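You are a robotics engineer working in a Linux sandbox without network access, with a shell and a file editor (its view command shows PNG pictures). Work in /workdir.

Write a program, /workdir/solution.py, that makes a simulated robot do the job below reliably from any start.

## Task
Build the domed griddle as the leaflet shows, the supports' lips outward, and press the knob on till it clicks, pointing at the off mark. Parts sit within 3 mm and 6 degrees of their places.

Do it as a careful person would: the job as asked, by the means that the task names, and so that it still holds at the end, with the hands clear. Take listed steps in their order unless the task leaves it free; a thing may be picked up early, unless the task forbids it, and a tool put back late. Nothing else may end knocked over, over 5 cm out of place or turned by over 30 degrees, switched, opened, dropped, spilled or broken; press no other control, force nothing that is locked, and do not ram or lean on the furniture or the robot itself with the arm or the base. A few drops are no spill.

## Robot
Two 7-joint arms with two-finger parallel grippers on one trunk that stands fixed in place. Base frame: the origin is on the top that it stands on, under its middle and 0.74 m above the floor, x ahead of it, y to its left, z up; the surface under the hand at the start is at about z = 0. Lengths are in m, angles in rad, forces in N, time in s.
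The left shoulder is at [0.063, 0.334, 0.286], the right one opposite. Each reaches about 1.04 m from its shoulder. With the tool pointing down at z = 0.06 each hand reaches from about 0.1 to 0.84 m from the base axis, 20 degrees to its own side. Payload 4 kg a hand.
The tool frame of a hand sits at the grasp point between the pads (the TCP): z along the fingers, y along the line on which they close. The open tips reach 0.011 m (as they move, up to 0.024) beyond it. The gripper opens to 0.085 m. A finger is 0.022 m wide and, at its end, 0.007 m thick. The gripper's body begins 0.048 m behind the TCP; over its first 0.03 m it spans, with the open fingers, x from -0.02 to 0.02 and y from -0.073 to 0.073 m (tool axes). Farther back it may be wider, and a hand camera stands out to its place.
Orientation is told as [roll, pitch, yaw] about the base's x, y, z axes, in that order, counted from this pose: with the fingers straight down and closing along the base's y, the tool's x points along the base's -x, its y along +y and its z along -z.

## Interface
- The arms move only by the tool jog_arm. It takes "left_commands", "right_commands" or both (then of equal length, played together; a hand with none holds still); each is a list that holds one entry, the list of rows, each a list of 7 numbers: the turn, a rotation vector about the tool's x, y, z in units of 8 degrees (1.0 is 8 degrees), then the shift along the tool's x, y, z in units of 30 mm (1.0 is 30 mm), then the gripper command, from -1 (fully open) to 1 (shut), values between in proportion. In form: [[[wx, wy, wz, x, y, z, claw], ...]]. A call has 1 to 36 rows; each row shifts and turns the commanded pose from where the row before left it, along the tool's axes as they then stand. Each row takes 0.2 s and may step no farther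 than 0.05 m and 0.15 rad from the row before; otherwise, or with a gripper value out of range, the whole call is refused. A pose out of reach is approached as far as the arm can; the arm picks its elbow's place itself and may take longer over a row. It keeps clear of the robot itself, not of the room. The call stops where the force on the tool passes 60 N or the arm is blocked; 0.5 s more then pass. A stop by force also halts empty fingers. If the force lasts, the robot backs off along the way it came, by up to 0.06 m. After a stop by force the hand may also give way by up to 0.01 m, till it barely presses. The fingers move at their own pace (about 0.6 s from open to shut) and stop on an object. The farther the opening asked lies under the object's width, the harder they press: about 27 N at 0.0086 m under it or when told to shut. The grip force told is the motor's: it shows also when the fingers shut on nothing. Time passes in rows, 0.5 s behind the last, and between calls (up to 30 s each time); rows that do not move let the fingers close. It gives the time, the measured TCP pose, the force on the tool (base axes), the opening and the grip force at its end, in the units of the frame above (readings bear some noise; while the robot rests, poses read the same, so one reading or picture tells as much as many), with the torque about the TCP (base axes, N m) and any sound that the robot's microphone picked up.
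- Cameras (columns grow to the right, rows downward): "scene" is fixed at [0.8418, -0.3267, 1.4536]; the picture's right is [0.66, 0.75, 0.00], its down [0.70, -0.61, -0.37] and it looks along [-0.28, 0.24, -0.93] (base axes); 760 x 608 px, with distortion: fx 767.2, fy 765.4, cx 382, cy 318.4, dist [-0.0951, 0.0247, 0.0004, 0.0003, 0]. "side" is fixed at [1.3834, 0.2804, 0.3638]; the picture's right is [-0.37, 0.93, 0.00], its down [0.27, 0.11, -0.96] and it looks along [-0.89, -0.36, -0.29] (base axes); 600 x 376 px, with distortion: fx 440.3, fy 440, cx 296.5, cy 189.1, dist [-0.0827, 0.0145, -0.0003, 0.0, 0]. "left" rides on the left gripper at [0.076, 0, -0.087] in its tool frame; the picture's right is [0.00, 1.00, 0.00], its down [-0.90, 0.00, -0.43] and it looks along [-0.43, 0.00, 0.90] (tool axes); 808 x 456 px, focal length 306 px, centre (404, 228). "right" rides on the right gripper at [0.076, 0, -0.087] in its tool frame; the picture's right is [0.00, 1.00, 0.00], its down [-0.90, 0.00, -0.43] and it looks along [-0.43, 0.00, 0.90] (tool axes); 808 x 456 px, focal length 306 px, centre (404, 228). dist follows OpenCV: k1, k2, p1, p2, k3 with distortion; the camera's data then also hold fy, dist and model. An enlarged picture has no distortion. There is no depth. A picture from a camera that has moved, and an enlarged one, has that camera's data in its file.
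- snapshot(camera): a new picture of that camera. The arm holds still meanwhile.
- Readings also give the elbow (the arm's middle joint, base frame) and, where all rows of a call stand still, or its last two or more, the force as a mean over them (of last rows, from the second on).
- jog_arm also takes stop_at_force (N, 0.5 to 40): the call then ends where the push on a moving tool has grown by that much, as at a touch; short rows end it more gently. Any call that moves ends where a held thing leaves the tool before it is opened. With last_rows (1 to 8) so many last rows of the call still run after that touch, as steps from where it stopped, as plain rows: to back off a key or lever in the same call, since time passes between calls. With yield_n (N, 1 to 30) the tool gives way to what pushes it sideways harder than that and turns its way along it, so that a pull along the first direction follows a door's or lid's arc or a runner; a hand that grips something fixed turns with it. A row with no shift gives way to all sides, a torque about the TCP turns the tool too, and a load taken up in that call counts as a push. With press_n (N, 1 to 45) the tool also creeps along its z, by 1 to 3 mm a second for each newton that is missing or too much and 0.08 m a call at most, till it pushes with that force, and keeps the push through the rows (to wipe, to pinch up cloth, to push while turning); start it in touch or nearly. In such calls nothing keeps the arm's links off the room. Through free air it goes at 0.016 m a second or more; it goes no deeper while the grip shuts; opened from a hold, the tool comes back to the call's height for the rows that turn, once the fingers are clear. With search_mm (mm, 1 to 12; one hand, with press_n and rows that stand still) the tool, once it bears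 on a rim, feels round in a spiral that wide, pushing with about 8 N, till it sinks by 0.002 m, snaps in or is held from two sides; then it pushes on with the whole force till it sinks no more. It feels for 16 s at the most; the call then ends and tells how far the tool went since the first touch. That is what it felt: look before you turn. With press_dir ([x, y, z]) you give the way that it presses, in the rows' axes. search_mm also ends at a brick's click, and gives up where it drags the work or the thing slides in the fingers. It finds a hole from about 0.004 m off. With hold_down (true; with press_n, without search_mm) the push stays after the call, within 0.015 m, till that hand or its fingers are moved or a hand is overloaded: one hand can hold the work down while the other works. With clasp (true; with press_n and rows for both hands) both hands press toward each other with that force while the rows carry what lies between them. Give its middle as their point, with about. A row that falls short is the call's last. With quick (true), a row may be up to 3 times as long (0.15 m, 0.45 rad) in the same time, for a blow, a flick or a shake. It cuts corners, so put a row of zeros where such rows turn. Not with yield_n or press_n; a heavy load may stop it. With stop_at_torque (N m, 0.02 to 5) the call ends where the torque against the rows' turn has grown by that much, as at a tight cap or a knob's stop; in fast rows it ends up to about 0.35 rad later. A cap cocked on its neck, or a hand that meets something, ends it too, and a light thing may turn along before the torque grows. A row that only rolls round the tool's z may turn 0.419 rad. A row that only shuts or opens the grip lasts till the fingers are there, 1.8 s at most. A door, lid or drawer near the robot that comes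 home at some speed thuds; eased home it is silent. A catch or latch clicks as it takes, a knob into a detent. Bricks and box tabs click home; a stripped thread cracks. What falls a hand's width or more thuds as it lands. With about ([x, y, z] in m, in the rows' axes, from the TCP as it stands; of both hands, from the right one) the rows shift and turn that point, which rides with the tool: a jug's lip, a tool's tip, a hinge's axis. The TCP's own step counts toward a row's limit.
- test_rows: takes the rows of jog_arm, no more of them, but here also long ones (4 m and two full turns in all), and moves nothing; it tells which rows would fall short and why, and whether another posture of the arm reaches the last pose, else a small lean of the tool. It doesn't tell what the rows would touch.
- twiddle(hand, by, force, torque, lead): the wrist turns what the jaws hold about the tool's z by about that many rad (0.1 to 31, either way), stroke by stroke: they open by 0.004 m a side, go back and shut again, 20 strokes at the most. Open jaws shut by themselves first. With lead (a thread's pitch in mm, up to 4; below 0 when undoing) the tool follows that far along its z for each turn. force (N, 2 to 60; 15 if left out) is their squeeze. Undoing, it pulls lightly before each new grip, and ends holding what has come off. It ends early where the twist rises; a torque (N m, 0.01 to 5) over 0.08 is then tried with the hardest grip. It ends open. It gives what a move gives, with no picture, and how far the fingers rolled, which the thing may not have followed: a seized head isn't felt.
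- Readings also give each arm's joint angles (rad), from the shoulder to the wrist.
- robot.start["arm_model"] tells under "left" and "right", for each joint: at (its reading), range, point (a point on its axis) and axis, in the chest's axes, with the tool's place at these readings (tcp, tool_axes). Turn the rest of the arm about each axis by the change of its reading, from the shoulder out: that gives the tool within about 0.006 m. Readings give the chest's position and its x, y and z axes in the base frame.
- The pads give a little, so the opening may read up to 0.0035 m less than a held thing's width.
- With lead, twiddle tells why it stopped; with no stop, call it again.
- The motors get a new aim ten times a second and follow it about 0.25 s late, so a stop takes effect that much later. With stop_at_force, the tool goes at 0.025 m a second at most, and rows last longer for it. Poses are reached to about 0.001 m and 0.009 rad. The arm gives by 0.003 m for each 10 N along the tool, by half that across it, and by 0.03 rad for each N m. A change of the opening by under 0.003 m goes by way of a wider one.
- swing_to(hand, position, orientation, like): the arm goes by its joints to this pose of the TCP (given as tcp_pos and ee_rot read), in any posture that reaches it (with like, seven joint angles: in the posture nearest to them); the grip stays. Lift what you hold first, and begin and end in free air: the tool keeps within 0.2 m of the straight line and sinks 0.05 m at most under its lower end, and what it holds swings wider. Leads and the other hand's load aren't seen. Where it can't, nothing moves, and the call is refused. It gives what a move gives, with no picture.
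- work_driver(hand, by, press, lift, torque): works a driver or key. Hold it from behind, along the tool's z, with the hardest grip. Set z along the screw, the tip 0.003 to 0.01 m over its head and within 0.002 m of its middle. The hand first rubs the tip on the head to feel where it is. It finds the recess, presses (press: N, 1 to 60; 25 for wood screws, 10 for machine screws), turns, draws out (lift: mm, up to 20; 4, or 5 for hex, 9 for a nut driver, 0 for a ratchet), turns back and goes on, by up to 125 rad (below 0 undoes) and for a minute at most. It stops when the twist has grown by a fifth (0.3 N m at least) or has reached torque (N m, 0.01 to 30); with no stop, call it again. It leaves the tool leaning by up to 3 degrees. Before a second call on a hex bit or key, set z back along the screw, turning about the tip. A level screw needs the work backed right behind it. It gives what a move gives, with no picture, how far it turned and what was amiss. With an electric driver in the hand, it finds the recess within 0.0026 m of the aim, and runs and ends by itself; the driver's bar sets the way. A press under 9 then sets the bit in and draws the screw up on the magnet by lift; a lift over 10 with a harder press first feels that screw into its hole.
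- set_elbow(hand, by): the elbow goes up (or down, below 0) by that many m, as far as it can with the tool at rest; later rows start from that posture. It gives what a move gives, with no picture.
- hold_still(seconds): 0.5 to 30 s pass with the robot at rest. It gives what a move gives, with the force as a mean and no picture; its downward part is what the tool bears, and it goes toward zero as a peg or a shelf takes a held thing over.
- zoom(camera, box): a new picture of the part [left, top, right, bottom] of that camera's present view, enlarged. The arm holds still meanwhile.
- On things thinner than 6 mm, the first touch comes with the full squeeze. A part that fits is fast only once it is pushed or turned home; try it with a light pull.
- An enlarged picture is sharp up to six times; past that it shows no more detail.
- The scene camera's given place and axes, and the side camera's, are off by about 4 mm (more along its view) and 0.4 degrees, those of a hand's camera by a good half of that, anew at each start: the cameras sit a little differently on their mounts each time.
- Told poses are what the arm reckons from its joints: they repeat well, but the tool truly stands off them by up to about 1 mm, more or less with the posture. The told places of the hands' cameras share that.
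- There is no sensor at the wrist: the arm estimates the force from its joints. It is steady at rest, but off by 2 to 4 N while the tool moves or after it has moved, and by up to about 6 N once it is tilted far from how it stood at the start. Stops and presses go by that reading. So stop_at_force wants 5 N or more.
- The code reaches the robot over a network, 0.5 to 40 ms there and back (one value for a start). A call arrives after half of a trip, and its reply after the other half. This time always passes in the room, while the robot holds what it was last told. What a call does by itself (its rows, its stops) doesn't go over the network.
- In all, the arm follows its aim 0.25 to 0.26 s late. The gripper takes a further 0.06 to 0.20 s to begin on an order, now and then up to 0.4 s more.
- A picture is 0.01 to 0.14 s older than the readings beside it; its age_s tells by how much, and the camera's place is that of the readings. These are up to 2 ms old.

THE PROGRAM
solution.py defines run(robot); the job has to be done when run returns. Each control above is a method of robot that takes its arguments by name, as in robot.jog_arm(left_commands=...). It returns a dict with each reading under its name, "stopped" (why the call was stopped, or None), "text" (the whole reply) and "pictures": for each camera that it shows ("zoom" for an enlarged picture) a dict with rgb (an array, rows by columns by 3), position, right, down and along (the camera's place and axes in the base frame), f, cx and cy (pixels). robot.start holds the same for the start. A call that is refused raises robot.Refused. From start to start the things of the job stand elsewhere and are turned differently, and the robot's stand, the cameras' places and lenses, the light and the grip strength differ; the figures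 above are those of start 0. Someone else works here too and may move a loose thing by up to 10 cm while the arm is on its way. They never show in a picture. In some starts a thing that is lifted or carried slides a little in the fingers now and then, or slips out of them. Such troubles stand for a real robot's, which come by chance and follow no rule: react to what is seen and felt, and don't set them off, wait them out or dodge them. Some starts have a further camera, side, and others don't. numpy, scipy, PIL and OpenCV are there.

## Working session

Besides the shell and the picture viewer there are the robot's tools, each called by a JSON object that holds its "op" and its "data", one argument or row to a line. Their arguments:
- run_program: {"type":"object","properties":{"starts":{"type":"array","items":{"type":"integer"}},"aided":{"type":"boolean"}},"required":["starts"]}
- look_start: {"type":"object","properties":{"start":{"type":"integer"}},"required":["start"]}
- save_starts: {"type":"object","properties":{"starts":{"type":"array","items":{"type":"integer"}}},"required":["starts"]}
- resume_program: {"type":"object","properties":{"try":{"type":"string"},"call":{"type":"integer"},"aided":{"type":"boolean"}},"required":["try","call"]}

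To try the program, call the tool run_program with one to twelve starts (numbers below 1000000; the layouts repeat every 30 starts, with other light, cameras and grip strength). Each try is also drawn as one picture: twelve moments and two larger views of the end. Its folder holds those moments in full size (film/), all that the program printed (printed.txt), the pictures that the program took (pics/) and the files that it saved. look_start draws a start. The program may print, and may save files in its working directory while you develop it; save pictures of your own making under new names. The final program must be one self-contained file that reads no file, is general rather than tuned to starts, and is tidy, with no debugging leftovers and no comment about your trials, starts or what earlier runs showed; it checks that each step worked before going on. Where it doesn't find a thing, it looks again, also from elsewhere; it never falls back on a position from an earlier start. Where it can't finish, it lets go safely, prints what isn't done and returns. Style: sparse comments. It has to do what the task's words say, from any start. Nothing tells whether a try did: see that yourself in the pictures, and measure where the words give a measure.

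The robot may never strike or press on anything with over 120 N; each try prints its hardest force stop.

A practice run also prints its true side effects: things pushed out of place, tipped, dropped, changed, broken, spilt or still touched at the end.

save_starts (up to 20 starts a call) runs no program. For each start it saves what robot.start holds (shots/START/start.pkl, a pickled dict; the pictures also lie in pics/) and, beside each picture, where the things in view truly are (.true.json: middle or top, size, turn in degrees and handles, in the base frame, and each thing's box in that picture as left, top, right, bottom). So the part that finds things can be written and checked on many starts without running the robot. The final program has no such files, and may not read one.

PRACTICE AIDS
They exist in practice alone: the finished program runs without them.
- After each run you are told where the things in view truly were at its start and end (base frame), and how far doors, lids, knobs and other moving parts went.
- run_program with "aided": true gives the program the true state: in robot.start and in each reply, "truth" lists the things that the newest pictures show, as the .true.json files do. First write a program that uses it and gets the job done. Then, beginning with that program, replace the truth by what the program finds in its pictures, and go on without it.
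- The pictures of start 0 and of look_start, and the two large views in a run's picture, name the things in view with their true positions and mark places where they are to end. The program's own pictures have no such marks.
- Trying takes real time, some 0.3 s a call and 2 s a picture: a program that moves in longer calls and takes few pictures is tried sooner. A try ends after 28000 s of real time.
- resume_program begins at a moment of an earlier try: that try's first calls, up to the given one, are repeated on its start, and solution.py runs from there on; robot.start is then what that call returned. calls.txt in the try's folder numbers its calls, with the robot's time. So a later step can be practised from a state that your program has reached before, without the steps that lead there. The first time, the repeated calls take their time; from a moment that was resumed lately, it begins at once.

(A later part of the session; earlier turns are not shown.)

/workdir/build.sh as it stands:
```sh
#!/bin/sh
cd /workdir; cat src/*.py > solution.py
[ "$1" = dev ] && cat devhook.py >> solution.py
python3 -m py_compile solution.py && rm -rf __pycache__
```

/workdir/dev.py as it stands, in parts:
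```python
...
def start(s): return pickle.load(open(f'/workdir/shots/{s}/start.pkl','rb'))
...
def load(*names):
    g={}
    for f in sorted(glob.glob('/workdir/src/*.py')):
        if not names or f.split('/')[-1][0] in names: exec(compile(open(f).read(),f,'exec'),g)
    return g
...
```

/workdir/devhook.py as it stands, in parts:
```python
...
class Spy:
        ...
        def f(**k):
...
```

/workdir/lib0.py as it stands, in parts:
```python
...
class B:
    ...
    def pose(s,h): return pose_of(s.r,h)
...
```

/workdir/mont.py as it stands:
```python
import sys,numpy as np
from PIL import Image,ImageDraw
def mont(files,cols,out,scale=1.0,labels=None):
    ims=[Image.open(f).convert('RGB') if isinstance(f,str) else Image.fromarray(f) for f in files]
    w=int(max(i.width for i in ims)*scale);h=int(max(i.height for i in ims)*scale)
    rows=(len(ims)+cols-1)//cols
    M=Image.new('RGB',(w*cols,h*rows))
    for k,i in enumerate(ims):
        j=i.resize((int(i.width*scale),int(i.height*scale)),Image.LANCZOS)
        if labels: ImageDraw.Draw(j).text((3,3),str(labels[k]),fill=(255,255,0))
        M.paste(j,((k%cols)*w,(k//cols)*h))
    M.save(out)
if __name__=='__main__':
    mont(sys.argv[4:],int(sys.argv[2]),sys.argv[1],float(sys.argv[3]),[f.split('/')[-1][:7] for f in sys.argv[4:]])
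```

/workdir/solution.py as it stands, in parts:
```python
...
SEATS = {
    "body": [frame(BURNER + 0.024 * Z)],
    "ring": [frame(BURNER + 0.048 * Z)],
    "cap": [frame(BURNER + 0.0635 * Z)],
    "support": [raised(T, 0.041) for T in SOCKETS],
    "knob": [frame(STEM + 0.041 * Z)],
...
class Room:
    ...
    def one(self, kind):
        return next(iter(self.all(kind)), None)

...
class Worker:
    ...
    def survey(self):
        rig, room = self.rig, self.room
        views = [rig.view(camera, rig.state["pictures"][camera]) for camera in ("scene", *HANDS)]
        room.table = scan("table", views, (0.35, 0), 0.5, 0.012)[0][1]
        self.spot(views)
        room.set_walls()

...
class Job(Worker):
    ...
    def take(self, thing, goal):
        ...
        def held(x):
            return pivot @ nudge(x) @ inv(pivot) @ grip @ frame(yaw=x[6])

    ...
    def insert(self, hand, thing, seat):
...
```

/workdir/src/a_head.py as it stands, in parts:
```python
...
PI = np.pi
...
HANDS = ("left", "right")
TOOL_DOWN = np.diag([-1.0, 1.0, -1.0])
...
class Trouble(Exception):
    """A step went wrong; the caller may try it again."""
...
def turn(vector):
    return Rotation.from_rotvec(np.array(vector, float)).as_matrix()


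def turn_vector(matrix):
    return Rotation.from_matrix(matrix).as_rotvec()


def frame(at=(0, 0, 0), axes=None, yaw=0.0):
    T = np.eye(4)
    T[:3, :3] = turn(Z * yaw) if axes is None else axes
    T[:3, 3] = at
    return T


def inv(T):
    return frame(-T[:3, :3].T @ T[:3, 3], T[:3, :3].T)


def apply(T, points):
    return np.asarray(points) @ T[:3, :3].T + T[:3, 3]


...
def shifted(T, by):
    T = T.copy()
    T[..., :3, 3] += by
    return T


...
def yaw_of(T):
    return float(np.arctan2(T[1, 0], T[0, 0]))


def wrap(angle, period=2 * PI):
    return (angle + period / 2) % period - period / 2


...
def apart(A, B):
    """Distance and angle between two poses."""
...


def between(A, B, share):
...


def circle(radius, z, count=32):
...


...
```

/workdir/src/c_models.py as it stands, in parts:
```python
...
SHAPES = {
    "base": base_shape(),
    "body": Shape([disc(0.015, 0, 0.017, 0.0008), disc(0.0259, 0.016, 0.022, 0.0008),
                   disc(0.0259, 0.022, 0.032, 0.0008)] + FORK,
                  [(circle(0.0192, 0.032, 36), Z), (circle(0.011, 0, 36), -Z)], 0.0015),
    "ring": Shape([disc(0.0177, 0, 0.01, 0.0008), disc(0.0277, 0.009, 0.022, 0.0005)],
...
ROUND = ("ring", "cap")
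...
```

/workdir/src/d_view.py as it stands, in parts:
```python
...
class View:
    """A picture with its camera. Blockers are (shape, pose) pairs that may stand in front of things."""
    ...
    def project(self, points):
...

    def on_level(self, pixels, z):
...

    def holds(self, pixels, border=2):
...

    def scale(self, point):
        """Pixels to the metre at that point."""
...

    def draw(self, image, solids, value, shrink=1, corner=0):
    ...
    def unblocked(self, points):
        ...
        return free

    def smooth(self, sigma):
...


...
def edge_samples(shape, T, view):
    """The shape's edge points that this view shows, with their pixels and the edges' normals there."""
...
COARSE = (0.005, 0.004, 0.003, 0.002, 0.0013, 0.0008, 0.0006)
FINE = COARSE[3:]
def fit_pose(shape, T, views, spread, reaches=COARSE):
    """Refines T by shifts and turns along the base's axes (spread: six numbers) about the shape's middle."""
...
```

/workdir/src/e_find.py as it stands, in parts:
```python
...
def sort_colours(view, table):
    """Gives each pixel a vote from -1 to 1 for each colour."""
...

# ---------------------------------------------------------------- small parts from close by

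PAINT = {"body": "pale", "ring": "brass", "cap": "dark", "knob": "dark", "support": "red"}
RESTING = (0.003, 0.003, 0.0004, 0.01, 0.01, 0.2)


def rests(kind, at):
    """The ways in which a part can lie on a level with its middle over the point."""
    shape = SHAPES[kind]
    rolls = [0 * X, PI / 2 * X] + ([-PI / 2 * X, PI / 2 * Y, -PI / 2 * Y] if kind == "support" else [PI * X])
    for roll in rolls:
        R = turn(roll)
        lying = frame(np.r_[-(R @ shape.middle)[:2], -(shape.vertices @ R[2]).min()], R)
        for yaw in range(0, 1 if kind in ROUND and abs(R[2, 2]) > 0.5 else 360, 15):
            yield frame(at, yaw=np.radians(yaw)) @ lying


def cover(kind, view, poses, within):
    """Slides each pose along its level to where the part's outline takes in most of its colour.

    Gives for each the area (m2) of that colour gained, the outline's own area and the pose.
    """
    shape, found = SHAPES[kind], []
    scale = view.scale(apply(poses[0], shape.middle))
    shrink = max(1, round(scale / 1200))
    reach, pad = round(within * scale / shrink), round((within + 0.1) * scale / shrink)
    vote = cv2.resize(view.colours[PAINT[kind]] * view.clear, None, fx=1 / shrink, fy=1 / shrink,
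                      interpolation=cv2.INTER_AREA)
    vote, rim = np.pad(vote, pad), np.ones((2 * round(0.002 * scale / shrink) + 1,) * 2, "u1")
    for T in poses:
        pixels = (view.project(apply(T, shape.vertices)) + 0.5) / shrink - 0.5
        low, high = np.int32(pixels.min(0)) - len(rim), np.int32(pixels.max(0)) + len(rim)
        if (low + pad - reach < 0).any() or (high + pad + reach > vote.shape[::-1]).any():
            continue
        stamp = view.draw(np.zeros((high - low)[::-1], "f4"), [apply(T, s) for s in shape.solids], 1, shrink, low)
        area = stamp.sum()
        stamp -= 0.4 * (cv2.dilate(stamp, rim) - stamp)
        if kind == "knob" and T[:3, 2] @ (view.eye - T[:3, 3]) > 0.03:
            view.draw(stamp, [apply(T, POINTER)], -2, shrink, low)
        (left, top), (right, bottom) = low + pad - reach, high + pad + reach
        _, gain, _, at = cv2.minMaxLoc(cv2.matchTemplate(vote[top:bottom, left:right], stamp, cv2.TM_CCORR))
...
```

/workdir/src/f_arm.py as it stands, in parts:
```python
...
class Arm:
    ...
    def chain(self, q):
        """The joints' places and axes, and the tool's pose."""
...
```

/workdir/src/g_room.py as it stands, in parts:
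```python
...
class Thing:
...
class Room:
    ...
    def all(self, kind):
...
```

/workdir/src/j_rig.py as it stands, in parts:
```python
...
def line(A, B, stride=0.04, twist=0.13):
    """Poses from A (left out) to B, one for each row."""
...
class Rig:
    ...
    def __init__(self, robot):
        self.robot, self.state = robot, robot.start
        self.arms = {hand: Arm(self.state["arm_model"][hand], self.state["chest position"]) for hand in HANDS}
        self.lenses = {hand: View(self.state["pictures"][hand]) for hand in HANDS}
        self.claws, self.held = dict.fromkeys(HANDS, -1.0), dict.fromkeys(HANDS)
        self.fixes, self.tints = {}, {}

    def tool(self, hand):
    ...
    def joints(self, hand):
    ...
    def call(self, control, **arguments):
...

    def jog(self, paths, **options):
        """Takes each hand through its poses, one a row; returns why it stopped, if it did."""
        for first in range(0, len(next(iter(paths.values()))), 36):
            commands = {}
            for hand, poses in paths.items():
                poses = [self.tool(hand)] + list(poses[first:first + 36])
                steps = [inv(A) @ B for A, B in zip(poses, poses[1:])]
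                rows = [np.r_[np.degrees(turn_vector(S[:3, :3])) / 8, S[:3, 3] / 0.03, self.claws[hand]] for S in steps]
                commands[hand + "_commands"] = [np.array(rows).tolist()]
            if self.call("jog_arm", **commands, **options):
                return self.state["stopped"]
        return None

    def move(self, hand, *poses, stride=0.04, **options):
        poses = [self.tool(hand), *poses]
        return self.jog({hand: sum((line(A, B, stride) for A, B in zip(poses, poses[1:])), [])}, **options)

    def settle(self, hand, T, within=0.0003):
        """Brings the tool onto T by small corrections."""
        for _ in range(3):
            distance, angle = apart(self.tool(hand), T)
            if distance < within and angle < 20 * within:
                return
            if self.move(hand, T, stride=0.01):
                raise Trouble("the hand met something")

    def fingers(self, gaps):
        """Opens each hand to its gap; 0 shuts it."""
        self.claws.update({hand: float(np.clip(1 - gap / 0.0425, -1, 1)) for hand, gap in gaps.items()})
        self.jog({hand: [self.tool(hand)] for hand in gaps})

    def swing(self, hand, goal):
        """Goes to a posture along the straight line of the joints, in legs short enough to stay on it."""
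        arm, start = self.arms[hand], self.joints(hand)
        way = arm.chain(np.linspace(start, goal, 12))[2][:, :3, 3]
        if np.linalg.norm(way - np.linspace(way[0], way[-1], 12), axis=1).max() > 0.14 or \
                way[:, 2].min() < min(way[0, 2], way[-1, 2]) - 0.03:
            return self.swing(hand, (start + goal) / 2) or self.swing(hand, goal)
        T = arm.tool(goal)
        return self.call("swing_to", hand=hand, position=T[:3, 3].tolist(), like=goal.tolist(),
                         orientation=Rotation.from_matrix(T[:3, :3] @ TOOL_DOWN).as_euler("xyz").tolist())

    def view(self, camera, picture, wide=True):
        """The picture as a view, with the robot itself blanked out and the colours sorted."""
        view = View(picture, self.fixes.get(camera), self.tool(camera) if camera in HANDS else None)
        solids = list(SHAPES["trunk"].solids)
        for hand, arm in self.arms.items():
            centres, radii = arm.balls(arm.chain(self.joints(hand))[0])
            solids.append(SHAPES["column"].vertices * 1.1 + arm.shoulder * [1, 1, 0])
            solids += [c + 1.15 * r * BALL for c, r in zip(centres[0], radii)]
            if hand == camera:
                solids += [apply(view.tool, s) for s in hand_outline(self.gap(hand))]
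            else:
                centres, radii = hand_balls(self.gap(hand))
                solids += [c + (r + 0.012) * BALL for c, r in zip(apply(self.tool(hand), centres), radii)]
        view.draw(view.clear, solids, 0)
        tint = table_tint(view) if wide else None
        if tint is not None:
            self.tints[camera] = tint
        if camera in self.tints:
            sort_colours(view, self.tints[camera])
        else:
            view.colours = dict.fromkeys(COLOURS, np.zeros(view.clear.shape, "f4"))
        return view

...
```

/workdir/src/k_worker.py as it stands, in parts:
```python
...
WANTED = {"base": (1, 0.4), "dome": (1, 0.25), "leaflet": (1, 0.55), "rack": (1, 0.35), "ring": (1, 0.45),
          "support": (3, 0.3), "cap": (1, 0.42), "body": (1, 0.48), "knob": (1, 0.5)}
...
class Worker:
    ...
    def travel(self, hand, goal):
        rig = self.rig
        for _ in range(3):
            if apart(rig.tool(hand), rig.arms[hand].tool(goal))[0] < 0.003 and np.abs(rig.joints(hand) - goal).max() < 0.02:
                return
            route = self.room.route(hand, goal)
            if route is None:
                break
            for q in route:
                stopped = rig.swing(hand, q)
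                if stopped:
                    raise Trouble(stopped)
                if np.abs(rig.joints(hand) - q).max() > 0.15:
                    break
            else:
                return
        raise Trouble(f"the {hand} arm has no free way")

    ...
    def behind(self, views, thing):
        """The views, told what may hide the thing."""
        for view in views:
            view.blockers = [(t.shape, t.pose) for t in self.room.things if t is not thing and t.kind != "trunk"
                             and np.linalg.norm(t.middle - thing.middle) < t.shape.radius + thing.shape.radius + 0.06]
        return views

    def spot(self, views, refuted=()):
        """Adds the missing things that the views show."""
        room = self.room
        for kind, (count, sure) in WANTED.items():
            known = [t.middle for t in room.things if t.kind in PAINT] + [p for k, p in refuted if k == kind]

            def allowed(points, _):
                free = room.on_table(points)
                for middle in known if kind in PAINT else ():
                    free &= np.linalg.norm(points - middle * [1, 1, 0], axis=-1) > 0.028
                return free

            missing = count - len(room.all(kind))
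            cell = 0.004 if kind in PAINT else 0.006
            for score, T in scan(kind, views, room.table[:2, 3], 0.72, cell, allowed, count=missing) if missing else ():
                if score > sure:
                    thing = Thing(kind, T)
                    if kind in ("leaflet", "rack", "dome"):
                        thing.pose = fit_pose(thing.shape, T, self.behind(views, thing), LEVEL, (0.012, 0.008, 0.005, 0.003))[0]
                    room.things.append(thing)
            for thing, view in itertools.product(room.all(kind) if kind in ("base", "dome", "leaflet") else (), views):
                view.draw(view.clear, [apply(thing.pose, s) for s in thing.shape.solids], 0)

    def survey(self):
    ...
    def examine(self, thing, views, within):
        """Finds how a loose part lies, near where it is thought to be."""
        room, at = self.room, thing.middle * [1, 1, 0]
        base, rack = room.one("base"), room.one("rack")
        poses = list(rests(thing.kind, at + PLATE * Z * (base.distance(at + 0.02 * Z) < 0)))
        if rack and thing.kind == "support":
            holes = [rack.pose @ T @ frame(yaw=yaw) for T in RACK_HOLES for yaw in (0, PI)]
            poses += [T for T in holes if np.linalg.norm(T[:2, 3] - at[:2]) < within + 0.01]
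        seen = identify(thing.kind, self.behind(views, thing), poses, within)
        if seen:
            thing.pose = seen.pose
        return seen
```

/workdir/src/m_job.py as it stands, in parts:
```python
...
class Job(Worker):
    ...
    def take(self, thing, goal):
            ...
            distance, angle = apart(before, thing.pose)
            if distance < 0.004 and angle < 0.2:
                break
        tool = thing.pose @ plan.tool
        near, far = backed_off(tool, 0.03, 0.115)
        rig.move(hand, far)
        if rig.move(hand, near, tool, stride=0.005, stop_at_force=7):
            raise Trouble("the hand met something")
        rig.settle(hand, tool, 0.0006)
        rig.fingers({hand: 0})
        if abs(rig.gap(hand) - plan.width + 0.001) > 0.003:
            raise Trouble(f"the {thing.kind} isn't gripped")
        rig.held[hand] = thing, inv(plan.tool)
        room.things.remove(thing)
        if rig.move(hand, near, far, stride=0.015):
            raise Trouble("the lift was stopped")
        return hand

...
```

```bash
cd /workdir && python3 - <<'EOF'
s=open('src/e_find.py').read()
i=s.index('# ---------------------------------------------------------------- small parts from close by')
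s=s[:i]+'''# ---------------------------------------------------------------- small parts from close by

PAINT = {"body": "pale", "ring": "brass", "cap": "dark", "knob": "dark", "support": "red"}
RESTING = (0.003, 0.003, 0.0004, 0.01, 0.01, 0.2)


class Sighting(SimpleNamespace):
    """A pose, with the shares of colour and of edges that speak for it."""

    def __bool__(self):
        return bool(self.edges > 0.4 and self.colour + 2 * self.edges > 1.15)


def rests(kind, at):
    """The ways in which a part can lie on a level with its middle over the point."""
    shape = SHAPES[kind]
    rolls = [0 * X, PI / 2 * X] + ([-PI / 2 * X, PI / 2 * Y, -PI / 2 * Y] if kind == "support" else [PI * X])
    for roll in rolls:
        R = turn(roll)
        axis = shape.middle * [kind != "body", 1, 1]
        lying = frame(np.r_[-(R @ axis)[:2], -(shape.vertices @ R[2]).min()], R)
        for yaw in range(0, 1 if kind != "support" and abs(R[2, 2]) > 0.5 else 360, 15):
            yield frame(at, yaw=np.radians(yaw)) @ lying


class Matcher:
    """Lays a part's outline and edges over a shrunk view, to see where they agree with it."""

    def __init__(self, kind, view, at, within):
        self.kind, self.shape, self.view = kind, SHAPES[kind], view
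        self.shrink = max(1, round(view.scale(at) / 1300))
        self.scale = view.scale(at) / self.shrink
        self.pad = round((within + 0.1) * self.scale)
        small = [cv2.resize(image, None, fx=1 / self.shrink, fy=1 / self.shrink, interpolation=cv2.INTER_AREA)
                 for image in (view.colours[PAINT[kind]] * view.clear, view.smooth(0.5 + 0.5 * self.shrink))]
        dx, dy = (cv2.Sobel(small[1], -1, *order, scale=1 / 8) for order in ((1, 0), (0, 1)))
        power = (dx**2 + dy**2).sum(-1)
        self.vote, self.lines = np.pad(small[0], self.pad), []
        for angle in np.arange(8) * PI / 8:
            across = ((dx * np.float32(np.cos(angle)) + dy * np.float32(np.sin(angle))) ** 2).sum(-1)
            lines = (across / (power + 1e-9)) ** 4 * power / (power + 0.025**2)
            self.lines.append(np.pad(cv2.GaussianBlur(lines, (0, 0), 0.8), self.pad))

    def slide(self, T, within):
        """The best place for the pose within that distance on its level: score, colour share, pose."""
        view, shape, reach = self.view, self.shape, round(within * self.scale)
        pixels = (view.project(apply(T, shape.vertices)) + 0.5) / self.shrink - 0.5
        low, high = np.int32(pixels.min(0)) - 4, np.int32(pixels.max(0)) + 5
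        (left, top), (right, bottom) = low + self.pad - reach, high + self.pad + reach
        _, pixels, normals = edge_samples(shape, T, view)
        if min(left, top) < 0 or right > self.vote.shape[1] or bottom > self.vote.shape[0] or len(pixels) < 25:
            return -1.0, 0.0, T
        stamp = view.draw(np.zeros((high - low)[::-1], "f4"), [apply(T, s) for s in shape.solids], 1, self.shrink, low)
        rim = cv2.dilate(stamp, np.ones((5, 5))) - stamp
        colour = cv2.matchTemplate(self.vote[top:bottom, left:right], stamp - 0.4 * rim, cv2.TM_CCORR) - 0.4 * rim.sum()
        cells = np.round((pixels + 0.5) / self.shrink - 0.5).astype(int) + self.pad - reach
        ways = np.round(np.arctan2(normals[:, 1], normals[:, 0]) * 8 / PI).astype(int) % 8
        n = 2 * reach + 1
        edges = sum(self.lines[k][j:j + n, i:i + n] for (i, j), k in zip(cells, ways))
        size = (shape.radius * self.scale) ** 2
        score = (edges - 0.25 * len(cells)) / len(shape.points) + (0.5 if self.kind == "support" else 0.06) * colour / size
        j, i = np.unravel_index(score.argmax(), score.shape)
        middle = apply(T, shape.middle)
        moved = view.on_level(view.project(middle) + np.array([i - reach, j - reach]) * self.shrink, middle[2])
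        return score[j, i], colour[j, i] / stamp.sum(), shifted(T, moved - middle)


def identify(kind, views, poses, within, spread=RESTING, possible=lambda T: True):
    """The best of the poses, each slid over the last view and then fitted to all of them."""
    shape, tried, best = SHAPES[kind], [], Sighting(score=-9, colour=0, edges=0, pose=poses[0])
    matchers = [Matcher(kind, view, apply(poses[0], shape.middle), within) for view in views]

    def score(T):
        return sum(matcher.slide(T, 0.001)[0] for matcher in matchers) + 0.02 * (T[2, 2] > 0.9)

    for _, _, T in sorted((matchers[-1].slide(T, within) for T in poses), key=lambda f: -f[0] - 0.02 * f[2][2, 2]):
        if len(tried) < (7 if kind == "support" else 4) and all(apart(T, U)[1] > 0.5 for U in tried) and possible(T):
            tried.append(T)
            T = fit_pose(shape, matchers[-1].slide(T, 0.003)[2], views, spread, COARSE[2:])[0]
            if kind in ("body", "knob") and abs(T[2, 2]) > 0.5:
                T = max((T @ frame(yaw=a) for a in np.radians(range(0, 360, 5))), key=lambda U: matchers[-1].slide(U, 0)[0])
            T, share = fit_pose(shape, T, views, spread, FINE)
            if score(T) > best.score and possible(T):
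                best = Sighting(score=score(T), colour=matchers[-1].slide(T, 0)[1], edges=share, pose=T)
    return best


'''
open('src/e_find.py','w').write(s)

s=open('src/j_rig.py').read()
s=s.replace('''        self.fixes, self.tints = {}, {}
''','''        self.aims = {hand: self.tool(hand) for hand in HANDS}
        self.fixes, self.tints = {}, {}
''')
a=s.index('    def jog(self'); b=s.index('    def fingers(')
s=s[:a]+'''    def jog(self, paths, **options):
        """Takes each hand through its poses, one a row; returns why it stopped, if it did."""
        for first in range(0, len(next(iter(paths.values()))), 36):
            commands, chunks = {}, {hand: list(poses[first:first + 36]) for hand, poses in paths.items()}
            for hand, poses in chunks.items():
                steps = [inv(A) @ B for A, B in zip([self.aims[hand]] + poses, poses)]
                rows = [np.r_[np.degrees(turn_vector(S[:3, :3])) / 8, S[:3, 3] / 0.03, self.claws[hand]] for S in steps]
                commands[hand + "_commands"] = [np.array(rows).tolist()]
            stopped = self.call("jog_arm", **commands, **options)
            for hand, poses in chunks.items():
                distance, angle = apart(poses[-1], self.tool(hand))
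                astray = stopped or "press_n" in options or distance > 0.004 or angle > 0.03
                self.aims[hand] = self.tool(hand) if astray else poses[-1]
            if stopped:
                return stopped
        return None

    def move(self, hand, *poses, stride=0.04, rest=0, **options):
        poses = [self.aims[hand], *poses]
        path = sum((line(A, B, stride) for A, B in zip(poses, poses[1:])), [])
        return self.jog({hand: path + path[-1:] * rest}, **options)

    def settle(self, hand, T):
        """Brings the tool onto T, and corrects the aim where the arm stays off it."""
        for _ in range(3):
            if self.move(hand, T, stride=0.01, rest=2):
                raise Trouble("the hand met something")
            distance, angle = apart(self.tool(hand), T)
            if distance < 0.0006 and angle < 0.012:
                return
            self.aims[hand] = between(T, self.tool(hand), 0.7)

'''+s[b:]
s=s.replace("self.jog({hand: [self.tool(hand)] for hand in gaps})","self.jog({hand: [self.aims[hand]] for hand in gaps})")
s=s.replace('''        return self.call("swing_to", hand=hand, position=T[:3, 3].tolist(), like=goal.tolist(),
                         orientation=Rotation.from_matrix(T[:3, :3] @ TOOL_DOWN).as_euler("xyz").tolist())
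''','''        stopped = self.call("swing_to", hand=hand, position=T[:3, 3].tolist(), like=goal.tolist(),
                            orientation=Rotation.from_matrix(T[:3, :3] @ TOOL_DOWN).as_euler("xyz").tolist())
        self.aims[hand] = self.tool(hand)
        return stopped
''')
s=s.replace('''        solids = list(SHAPES["trunk"].solids)
''','''        solids = []
''').replace('''            solids.append(SHAPES["column"].vertices * 1.1 + arm.shoulder * [1, 1, 0])
''','').replace("with the robot itself blanked out","with the arms blanked out")
open('src/j_rig.py','w').write(s)

s=open('src/k_worker.py').read()
s=s.replace('''        rig = self.rig
        for _ in range(3):
            if apart(rig.tool(hand), rig.arms[hand].tool(goal))[0] < 0.003 and np.abs(rig.joints(hand) - goal).max() < 0.02:
                return
            route''','''        rig, arm = self.rig, self.rig.arms[hand]
        for _ in range(3):
            route''').replace('''                if np.abs(rig.joints(hand) - q).max() > 0.15:
                    break''','''                if q is not goal and np.abs(np.subtract(*arm.chain([q, rig.joints(hand)])[0])).max() > 0.02:
                    break''')
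s=s.replace('''for t in self.room.things if t is not thing and t.kind != "trunk"
                             and''','''for t in self.room.things if t is not thing
                             and''')
s=s.replace('''        room = self.room
        for kind, (count, sure) in WANTED.items():
''','''        room = self.room
        self.blank(views, "trunk", "column")
        for kind, (count, sure) in WANTED.items():
''').replace('''            for thing, view in itertools.product(room.all(kind) if kind in ("base", "dome", "leaflet") else (), views):
                view.draw(view.clear, [apply(thing.pose, s) for s in thing.shape.solids], 0)
''','''            if kind in ("base", "dome", "leaflet"):
                self.blank(views, kind)
''').replace('''    def spot(self''','''    def blank(self, views, *kinds):
        for thing, view in itertools.product(self.room.things, views):
            if thing.kind in kinds:
                view.draw(view.clear, [apply(thing.pose, s) for s in thing.shape.solids], 0)

    def spot(self''')
s=s.replace('''        seen = identify(thing.kind, self.behind(views, thing), poses, within)
''','''
        def possible(T):
            points = apply(T, thing.shape.points[::5])
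            return not any(t.distance(points[points[:, 2] > 0.017 * (t is rack and T[2, 2] > 0.9 and T[2, 3] > 0.003)]).min() < -0.003
                           for t in (base, rack) if t)

        seen = identify(thing.kind, self.behind(views, thing), poses, within, possible=possible)
''')
open('src/k_worker.py','w').write(s)
s=open('src/m_job.py').read()
s=s.replace('''        rig.settle(hand, tool, 0.0006)
''','')
open('src/m_job.py','w').write(s)
EOF
cat > replay.py <<'EOF'
from dev import *
import time
g=load();globals().update(g)
np.set_printoptions(precision=3,suppress=True,linewidth=190)
def mk(r):
    p=dict(r['pic']); p['rgb']=cv2.imdecode(r['png'],1); v=View(p,r['fix'],r['tool']); v.clear=cv2.imdecode(r['clear'],0)
    if r['tint'] is not None: sort_colours(v,r['tint'])
    return v
def worker(r,s=0):
    class R: start=start(s)
    w=Job(R); w.room.things=[]
    for k,T,seat in r['things']:
        t=Thing(k,T); t.seat=seat; w.room.things.append(t)
    return w
def draw_fit(shape,T,view):
    im=view.rgb.copy(); im[view.clear==0]=im[view.clear==0]//4*3+np.array([0,0,60],'u1')
    for u in edge_samples(shape,T,view)[1]: cv2.circle(im,(int(u[0]*16),int(u[1]*16)),10,(0,255,0),-1,cv2.LINE_AA,4)
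    return im
def crop(im,view,p,half=0.05,size=300):
    c=view.project(p); k=max(20,int(half*view.scale(p))); im=np.pad(im,((400,400),(400,400),(0,0))); x,y=np.int32(c)+400
    return cv2.resize(im[y-k:y+k,x-k:x+k],(size,size),interpolation=cv2.INTER_AREA)
EOF
cat > t2.py <<'EOF'
from replay import *
from multiprocessing import Pool
import sys
def job(f):
    out=[]; rng=np.random.default_rng(0)
    for r in pickle.load(open(f,'rb')):
        if r['camera']=='scene' or r['fix'] is None or r['held']: continue
        v=mk(r); w=worker(r)
        for th in w.room.things:
            if th.kind not in PAINT or th.seat is not None or th.kind not in r['truth']: continue
            t=min(r['truth'][th.kind],key=lambda t:np.linalg.norm(th.middle-t['centre'])); c=np.array(t['centre'])
            P=c+circle(0.022,0,8)
            if np.linalg.norm(th.middle-c)>0.03 or np.linalg.norm(c-v.eye)>0.3 or not (v.holds(v.project(P))&v.unblocked(P)).all(): continue
            old=th.pose; th.pose=frame([*(c[:2]+rng.uniform(-.01,.01,2)),0]); t0=time.time()
            s=w.examine(th,[v],0.022); th.pose=old
            e=(apply(s.pose,th.shape.middle)-c)*1e3; dy=np.degrees(wrap(yaw_of(s.pose)-np.radians(t['yaw'])))*(th.kind not in ROUND and t['tilt']<45)
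            bad=np.abs(e).max()>2.5 or abs(dy)>6 or (s.pose[2,2]>0.9)!=(t['tilt']<45) or not s
            out.append((th.kind,r['wide'],bad,s.colour,s.edges,f"{f[5:17]} {r['call']:3d} {th.kind:7s} w{int(r['wide'])} {bool(s)} c{s.colour:.2f} e{s.edges:.2f} {np.round(e,1)} dy{dy:.1f} up{s.pose[2,2]:.1f} {time.time()-t0:.1f}s",crop(draw_fit(th.shape,s.pose,v),v,c) if bad else None))
    return out
cv2.setNumThreads(1)
fs=sorted(sum([glob.glob(f'runs/{a}*/views.pkl') for a in sys.argv[1:]],[]))
with Pool(2) as p: O=sum(p.map(job,fs),[])
for k in PAINT:
    for wd in (0,1):
        A=[o for o in O if o[0]==k and o[1]==wd]; G=np.array([o[3:5] for o in A if not o[2]]).reshape(-1,2)
        if len(G): print(k,'wide' if wd else 'zoom',len(A),'bad',len(A)-len(G),'colour',np.percentile(G[:,0],[0,10,50]),'edges',np.percentile(G[:,1],[0,10,50]))
B=[o for o in O if o[2]][:24]
for i,o in enumerate(B): print(i,o[5])
if B: mont([o[6] for o in B],6,'v/a.png',1,list(range(len(B))))
EOF
export OMP_NUM_THREADS=1 OPENBLAS_NUM_THREADS=1; time python3 t2.py 011
```

```text
body zoom 2 bad 0 colour [0.514 0.515 0.52 ] edges [0.773 0.773 0.774]
body wide 2 bad 0 colour [0.444 0.447 0.46 ] edges [0.644 0.651 0.677]
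ring zoom 1 bad 0 colour [0.516 0.516 0.516] edges [0.752 0.752 0.752]
ring wide 2 bad 0 colour [-0.242 -0.173  0.103] edges [0.748 0.758 0.797]
cap zoom 2 bad 0 colour [0.746 0.754 0.786] edges [0.676 0.691 0.753]
cap wide 2 bad 0 colour [0.792 0.795 0.809] edges [0.654 0.654 0.655]
knob wide 4 bad 1 colour [0.369 0.375 0.4  ] edges [0.541 0.553 0.603]
support zoom 8 bad 0 colour [0.773 0.799 0.833] edges [0.733 0.737 0.784]
support wide 10 bad 1 colour [0.72  0.729 0.787] edges [0.6   0.659 0.779]
0 011_start12/ 149 knob    w1 False c-0.29 e0.67 [-0.6 -0.  -0.7] dy-1.3 up1.0 0.5s
1 011_start21/  84 support w1 True c0.73 e0.88 [-0.6 -2.8 -0.2] dy-0.4 up1.0 0.4s
real	0m9.572s
user	0m16.690s
sys	0m0.559s
```

```bash
cd /workdir && sed -i 's/return bool(self.edges > 0.4 and self.colour + 2 \* self.edges > 1.15)/return bool(self.edges > 0.35 and self.colour.clip(0) + 2.5 * self.edges > 1.4)/; s/self.colour.clip(0)/max(self.colour, 0)/' src/e_find.py && cat > exp.py <<'EOF'
def build(self):
    self.survey(); rig, room = self.rig, self.room
    for kind in ("body", "ring", "cap", "support", "knob"):
        for thing, seat in zip(room.all(kind), SEATS[kind]):
            try:
                hand = self.take(thing, room.one("base").pose @ seat)
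                self.insert(hand, thing, seat)
            except Trouble as e:
                print(kind, e)
                if any(rig.held.values()): raise
Job.build = build
EOF
./build.sh dev; cat exp.py >> solution.py
```

```text
(no output)
```

{"op": "run_program", "data": {
  "starts": [2,6,15,19,26,20,23,27],
  "aided": true
}}

```text
start 2: the program ran to its end; ended at 265 s after 151 calls; force stops 0; side effects: none; picture: runs/013_start2/film.png
truly, at the start (base frame, m): griddle base middle [0.281, 0.113, 0.034], turned -84.0 degrees; burner body middle [0.187, -0.151, 0.016], turned 99.0 degrees; flame ring middle [0.102, -0.117, 0.011], turned 175.0 degrees; burner cap middle [0.497, -0.299, 0.009], turned 27.0 degrees; dome support middle [0.357, -0.15, 0.026], turned -173.0 degrees; dome support middle [0.411, -0.048, 0.026], turned 101.0 degrees; dome support middle [0.434, -0.178, 0.026], turned 77.0 degrees; griddle dome middle [0.284, 0.458, 0.028], turned 20.0 degrees; control knob middle [0.26, -0.103, 0.011], turned -115.0 degrees; leaflet middle [0.571, 0.078, 0.133], turned -89.0 degrees
truly, at the end (base frame, m): griddle base middle [0.281, 0.113, 0.034], turned -84.0 degrees; burner body middle [0.304, 0.108, 0.04], turned -84.0 degrees; flame ring middle [0.102, -0.117, 0.011], turned 175.0 degrees; burner cap middle [0.302, 0.114, 0.058], turned 137.0 degrees; dome support middle [0.399, 0.124, 0.067], turned 6.0 degrees; dome support middle [0.246, 0.193, 0.067], turned 126.0 degrees; dome support middle [0.263, 0.027, 0.067], turned -114.0 degrees; griddle dome middle [0.284, 0.458, 0.028], turned 20.0 degrees; control knob middle [0.176, 0.102, 0.052], turned -83.0 degrees; leaflet middle [0.571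, 0.078, 0.133], turned -89.0 degrees
ring the ring isn't where it was
calls 151 clock 265.0

start 6: the program ran to its end; ended at 292 s after 156 calls; force stops 0; side effects: none; picture: runs/013_start6/film.png
truly, at the start (base frame, m): griddle base middle [0.3, 0.134, 0.034], turned -89.0 degrees; burner body middle [0.115, -0.053, 0.016], turned -28.0 degrees; flame ring middle [0.252, -0.193, 0.011], turned 25.0 degrees; burner cap middle [0.312, -0.058, 0.009], turned -129.0 degrees; dome support middle [0.607, -0.105, 0.026], turned -149.0 degrees; dome support middle [0.511, -0.114, 0.026], turned 51.0 degrees; dome support middle [0.28, -0.283, 0.026], turned -57.0 degrees; griddle dome middle [0.364, 0.453, 0.028], turned 74.0 degrees; control knob middle [0.349, -0.173, 0.011], turned -21.0 degrees; leaflet middle [0.614, 0.15, 0.133], turned -90.0 degrees
truly, at the end (base frame, m): griddle base middle [0.3, 0.134, 0.034], turned -89.0 degrees; burner body middle [0.115, -0.053, 0.016], turned -28.0 degrees; flame ring middle [0.323, 0.135, 0.051], turned 11.0 degrees; burner cap middle [0.323, 0.135, 0.064], turned -129.0 degrees; dome support middle [0.272, 0.218, 0.067], turned 121.0 degrees; dome support middle [0.419, 0.137, 0.067], turned 1.0 degrees; dome support middle [0.275, 0.05, 0.067], turned -119.0 degrees; griddle dome middle [0.364, 0.453, 0.028], turned 74.0 degrees; control knob middle [0.194, 0.133, 0.052], turned -88.0 degrees; leaflet middle [0.614, 0.15, 0.133], turned -90.0 degrees
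body the right arm has no free way
calls 156 clock 291.6

start 15: the program ran to its end; ended at 190 s after 108 calls; force stops 0; side effects: none; picture: runs/013_start15/film.png
truly, at the start (base frame, m): griddle base middle [0.367, 0.217, 0.034], turned -84.0 degrees; burner body middle [0.241, 0.024, 0.016], turned -29.0 degrees; flame ring middle [0.655, -0.134, 0.011], turned -77.0 degrees; burner cap middle [0.36, -0.008, 0.009], turned -100.0 degrees; dome support middle [0.552, -0.028, 0.026], turned -19.0 degrees; dome support middle [0.426, 0.035, 0.026], turned -166.0 degrees; dome support middle [0.406, -0.215, 0.026], turned -23.0 degrees; griddle dome middle [0.331, 0.504, 0.028], turned 0.0 degrees; control knob middle [0.401, -0.151, 0.011], turned 101.0 degrees; leaflet middle [0.664, 0.249, 0.133], turned -88.0 degrees
truly, at the end (base frame, m): griddle base middle [0.367, 0.217, 0.034], turned -84.0 degrees; burner body middle [0.39, 0.212, 0.04], turned -85.0 degrees; flame ring middle [0.389, 0.22, 0.059], turned -11.0 degrees; burner cap middle [0.389, 0.22, 0.072], turned -93.0 degrees; dome support middle [0.552, -0.028, 0.026], turned -19.0 degrees; dome support middle [0.486, 0.228, 0.067], turned 6.0 degrees; dome support middle [0.475, 0.052, 0.007], turned -88.0 degrees; griddle dome middle [0.331, 0.504, 0.028], turned 0.0 degrees; control knob middle [0.401, -0.151, 0.011], turned 101.0 degrees; leaflet middle [0.664, 0.249, 0.133], turned -88.0 degrees
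support stopped (right hand): the held thing left the tool; the commanded pose is now the measured one
 File "solution.py", line 1483, in build
    self.insert(hand, thing, seat)
    ~~~~~~~~~~~^^^^^^^^^^^^^^^^^^^
  File "solution.py", line 1421, in g
    try: r = f(*a, **k)
             ~^^^^^^^^^
  File "solution.py", line 1345, in insert
    self.go(hand, start[cost.argmin()])
    ~~~~~~~^^^^^^^^^^^^^^^^^^^^^^^^^^^^
  File "solution.py", line 1130, in go
    self.travel(hand, goal)
    ~~~~~~~~~~~^^^^^^^^^^^^
  File "solution.py", line 1141, in travel
    raise Trouble(stopped)
<run_path>.Trouble: stopped (right hand): the held thing left the tool; the commanded pose is now the measured one

calls 108 clock 189.9

start 19: the program ran to its end; ended at 257 s after 139 calls; force stops 0; side effects: none; picture: runs/013_start19/film.png
truly, at the start (base frame, m): griddle base middle [0.41, 0.213, 0.034], turned -92.0 degrees; burner body middle [0.16, 0.092, 0.016], turned 3.0 degrees; flame ring middle [0.293, -0.176, 0.011], turned -50.0 degrees; burner cap middle [0.327, 0.0, 0.009], turned 135.0 degrees; dome support middle [0.42, -0.042, 0.026], turned 117.0 degrees; dome support middle [0.411, -0.08, 0.011], turned -164.0 degrees; dome support middle [0.374, -0.198, 0.026], turned -134.0 degrees; griddle dome middle [0.385, 0.493, 0.028], turned -159.0 degrees; control knob middle [0.375, -0.138, 0.011], turned -82.0 degrees; leaflet middle [0.664, 0.2, 0.133], turned -90.0 degrees
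truly, at the end (base frame, m): griddle base middle [0.41, 0.213, 0.034], turned -92.0 degrees; burner body middle [0.432, 0.204, 0.04], turned -93.0 degrees; flame ring middle [0.432, 0.211, 0.059], turned -37.0 degrees; burner cap middle [0.431, 0.211, 0.072], turned 148.0 degrees; dome support middle [0.53, 0.208, 0.067], turned -2.0 degrees; dome support middle [0.381, 0.13, 0.067], turned -122.0 degrees; dome support middle [0.374, -0.198, 0.026], turned -134.0 degrees; griddle dome middle [0.385, 0.493, 0.028], turned -159.0 degrees; control knob middle [0.305, 0.217, 0.052], turned -93.0 degrees; leaflet middle [0.664, 0.2, 0.133], turned -90.0 degrees
support the right arm has no free way
calls 139 clock 257.4

start 26: the program ran to its end; ended at 294 s after 152 calls; force stops 0; side effects: none; picture: runs/013_start26/film.png
truly, at the start (base frame, m): griddle base middle [0.297, 0.178, 0.034], turned 89.0 degrees; burner body middle [0.224, -0.16, 0.016], turned 18.0 degrees; flame ring middle [0.507, -0.295, 0.011], turned -138.0 degrees; burner cap middle [0.331, -0.164, 0.009], turned -80.0 degrees; dome support middle [0.365, -0.098, 0.011], turned -151.0 degrees; dome support middle [0.538, -0.162, 0.026], turned -102.0 degrees; dome support middle [0.603, -0.186, 0.026], turned 61.0 degrees; griddle dome middle [0.289, 0.469, 0.028], turned 101.0 degrees; control knob middle [0.248, -0.056, 0.011], turned -55.0 degrees; leaflet middle [0.592, 0.098, 0.133], turned -95.0 degrees
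truly, at the end (base frame, m): griddle base middle [0.297, 0.178, 0.034], turned 89.0 degrees; burner body middle [0.18, -0.205, 0.016], turned 18.0 degrees; flame ring middle [0.275, 0.178, 0.051], turned -109.0 degrees; burner cap middle [0.275, 0.178, 0.064], turned -6.0 degrees; dome support middle [0.324, 0.261, 0.067], turned 59.0 degrees; dome support middle [0.322, 0.093, 0.067], turned -60.0 degrees; dome support middle [0.177, 0.179, 0.067], turned 180.0 degrees; griddle dome middle [0.289, 0.469, 0.028], turned 101.0 degrees; control knob middle [0.402, 0.176, 0.052], turned 89.0 degrees; leaflet middle [0.592, 0.098, 0.133], turned -95.0 degrees
body the body isn't gripped
calls 152 clock 293.8

start 20: the program ran to its end; ended at 303 s after 173 calls; force stops 0; side effects: none; picture: runs/013_start20/film.png
truly, at the start (base frame, m): griddle base middle [0.323, 0.147, 0.034], turned -144.0 degrees; burner body middle [0.025, 0.114, 0.016], turned -156.0 degrees; flame ring middle [0.084, -0.118, 0.011], turned -10.0 degrees; burner cap middle [0.264, -0.256, 0.009], turned 131.0 degrees; dome support middle [0.325, -0.088, 0.026], turned 112.0 degrees; dome support middle [0.278, -0.128, 0.026], turned 141.0 degrees; dome support middle [0.196, -0.207, 0.026], turned -15.0 degrees; griddle dome middle [0.414, 0.43, 0.028], turned 131.0 degrees; control knob middle [0.106, 0.051, 0.011], turned 167.0 degrees; leaflet middle [0.537, -0.062, 0.133], turned -135.0 degrees
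truly, at the end (base frame, m): griddle base middle [0.323, 0.147, 0.034], turned -144.0 degrees; burner body middle [0.331, 0.124, 0.04], turned -144.0 degrees; flame ring middle [0.337, 0.128, 0.059], turned 26.0 degrees; burner cap middle [0.337, 0.128, 0.072], turned 122.0 degrees; dome support middle [0.24, 0.119, 0.067], turned -173.0 degrees; dome support middle [0.376, 0.217, 0.067], turned 66.0 degrees; dome support middle [0.394, 0.051, 0.067], turned -54.0 degrees; griddle dome middle [0.414, 0.43, 0.028], turned 131.0 degrees; control knob middle [0.261, 0.232, 0.052], turned -142.0 degrees; leaflet middle [0.537, -0.062, 0.133], turned -135.0 degrees
calls 173 clock 302.7

start 23: the program ran to its end; ended at 273 s after 153 calls; force stops 0; side effects: none; picture: runs/013_start23/film.png
truly, at the start (base frame, m): griddle base middle [0.315, 0.127, 0.034], turned -127.0 degrees; burner body middle [0.022, 0.119, 0.016], turned -146.0 degrees; flame ring middle [0.071, -0.221, 0.011], turned -132.0 degrees; burner cap middle [0.047, -0.096, 0.009], turned -47.0 degrees; dome support middle [0.305, -0.188, 0.026], turned -163.0 degrees; dome support middle [0.119, -0.151, 0.026], turned 109.0 degrees; dome support middle [0.168, -0.117, 0.026], turned 175.0 degrees; griddle dome middle [0.526, 0.41, 0.028], turned 80.0 degrees; control knob middle [0.077, 0.046, 0.011], turned 45.0 degrees; leaflet middle [0.553, -0.039, 0.133], turned -136.0 degrees
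truly, at the end (base frame, m): griddle base middle [0.315, 0.127, 0.034], turned -127.0 degrees; burner body middle [0.328, 0.108, 0.04], turned -127.0 degrees; flame ring middle [0.332, 0.114, 0.059], turned -153.0 degrees; burner cap middle [0.331, 0.114, 0.072], turned -40.0 degrees; dome support middle [0.345, 0.21, 0.067], turned 83.0 degrees; dome support middle [0.244, 0.075, 0.067], turned -157.0 degrees; dome support middle [0.411, 0.055, 0.067], turned -37.0 degrees; griddle dome middle [0.526, 0.41, 0.028], turned 80.0 degrees; control knob middle [0.077, 0.046, 0.011], turned 45.0 degrees
knob the right arm has no free way
calls 153 clock 272.6

start 27: the program ran to its end; ended at 272 s after 145 calls; force stops 0; side effects: none; picture: runs/013_start27/film.png
truly, at the start (base frame, m): griddle base middle [0.372, 0.183, 0.034], turned -118.0 degrees; burner body middle [0.592, -0.148, 0.016], turned 20.0 degrees; flame ring middle [0.104, -0.05, 0.011], turned 143.0 degrees; burner cap middle [0.411, -0.208, 0.009], turned -5.0 degrees; dome support middle [0.538, -0.038, 0.026], turned 41.0 degrees; dome support middle [0.515, -0.079, 0.026], turned 115.0 degrees; dome support middle [0.636, -0.084, 0.026], turned 108.0 degrees; griddle dome middle [0.346, 0.571, 0.028], turned -174.0 degrees; control knob middle [0.264, -0.022, 0.011], turned -52.0 degrees; leaflet middle [0.671, 0.21, 0.133], turned -89.0 degrees
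truly, at the end (base frame, m): griddle base middle [0.372, 0.183, 0.034], turned -118.0 degrees; burner body middle [0.389, 0.167, 0.04], turned -117.0 degrees; flame ring middle [0.391, 0.173, 0.059], turned 115.0 degrees; burner cap middle [0.392, 0.173, 0.072], turned -17.0 degrees; dome support middle [0.388, 0.269, 0.067], turned 92.0 degrees; dome support middle [0.478, 0.127, 0.067], turned -27.0 degrees; dome support middle [0.309, 0.121, 0.067], turned -148.0 degrees; griddle dome middle [0.346, 0.571, 0.028], turned -174.0 degrees; control knob middle [0.264, -0.022, 0.011], turned -52.0 degrees; leaflet middle [0.671, 0.21, 0.133], turned -89.0 degrees
knob a place can't be looked at
calls 145 clock 272.3
```

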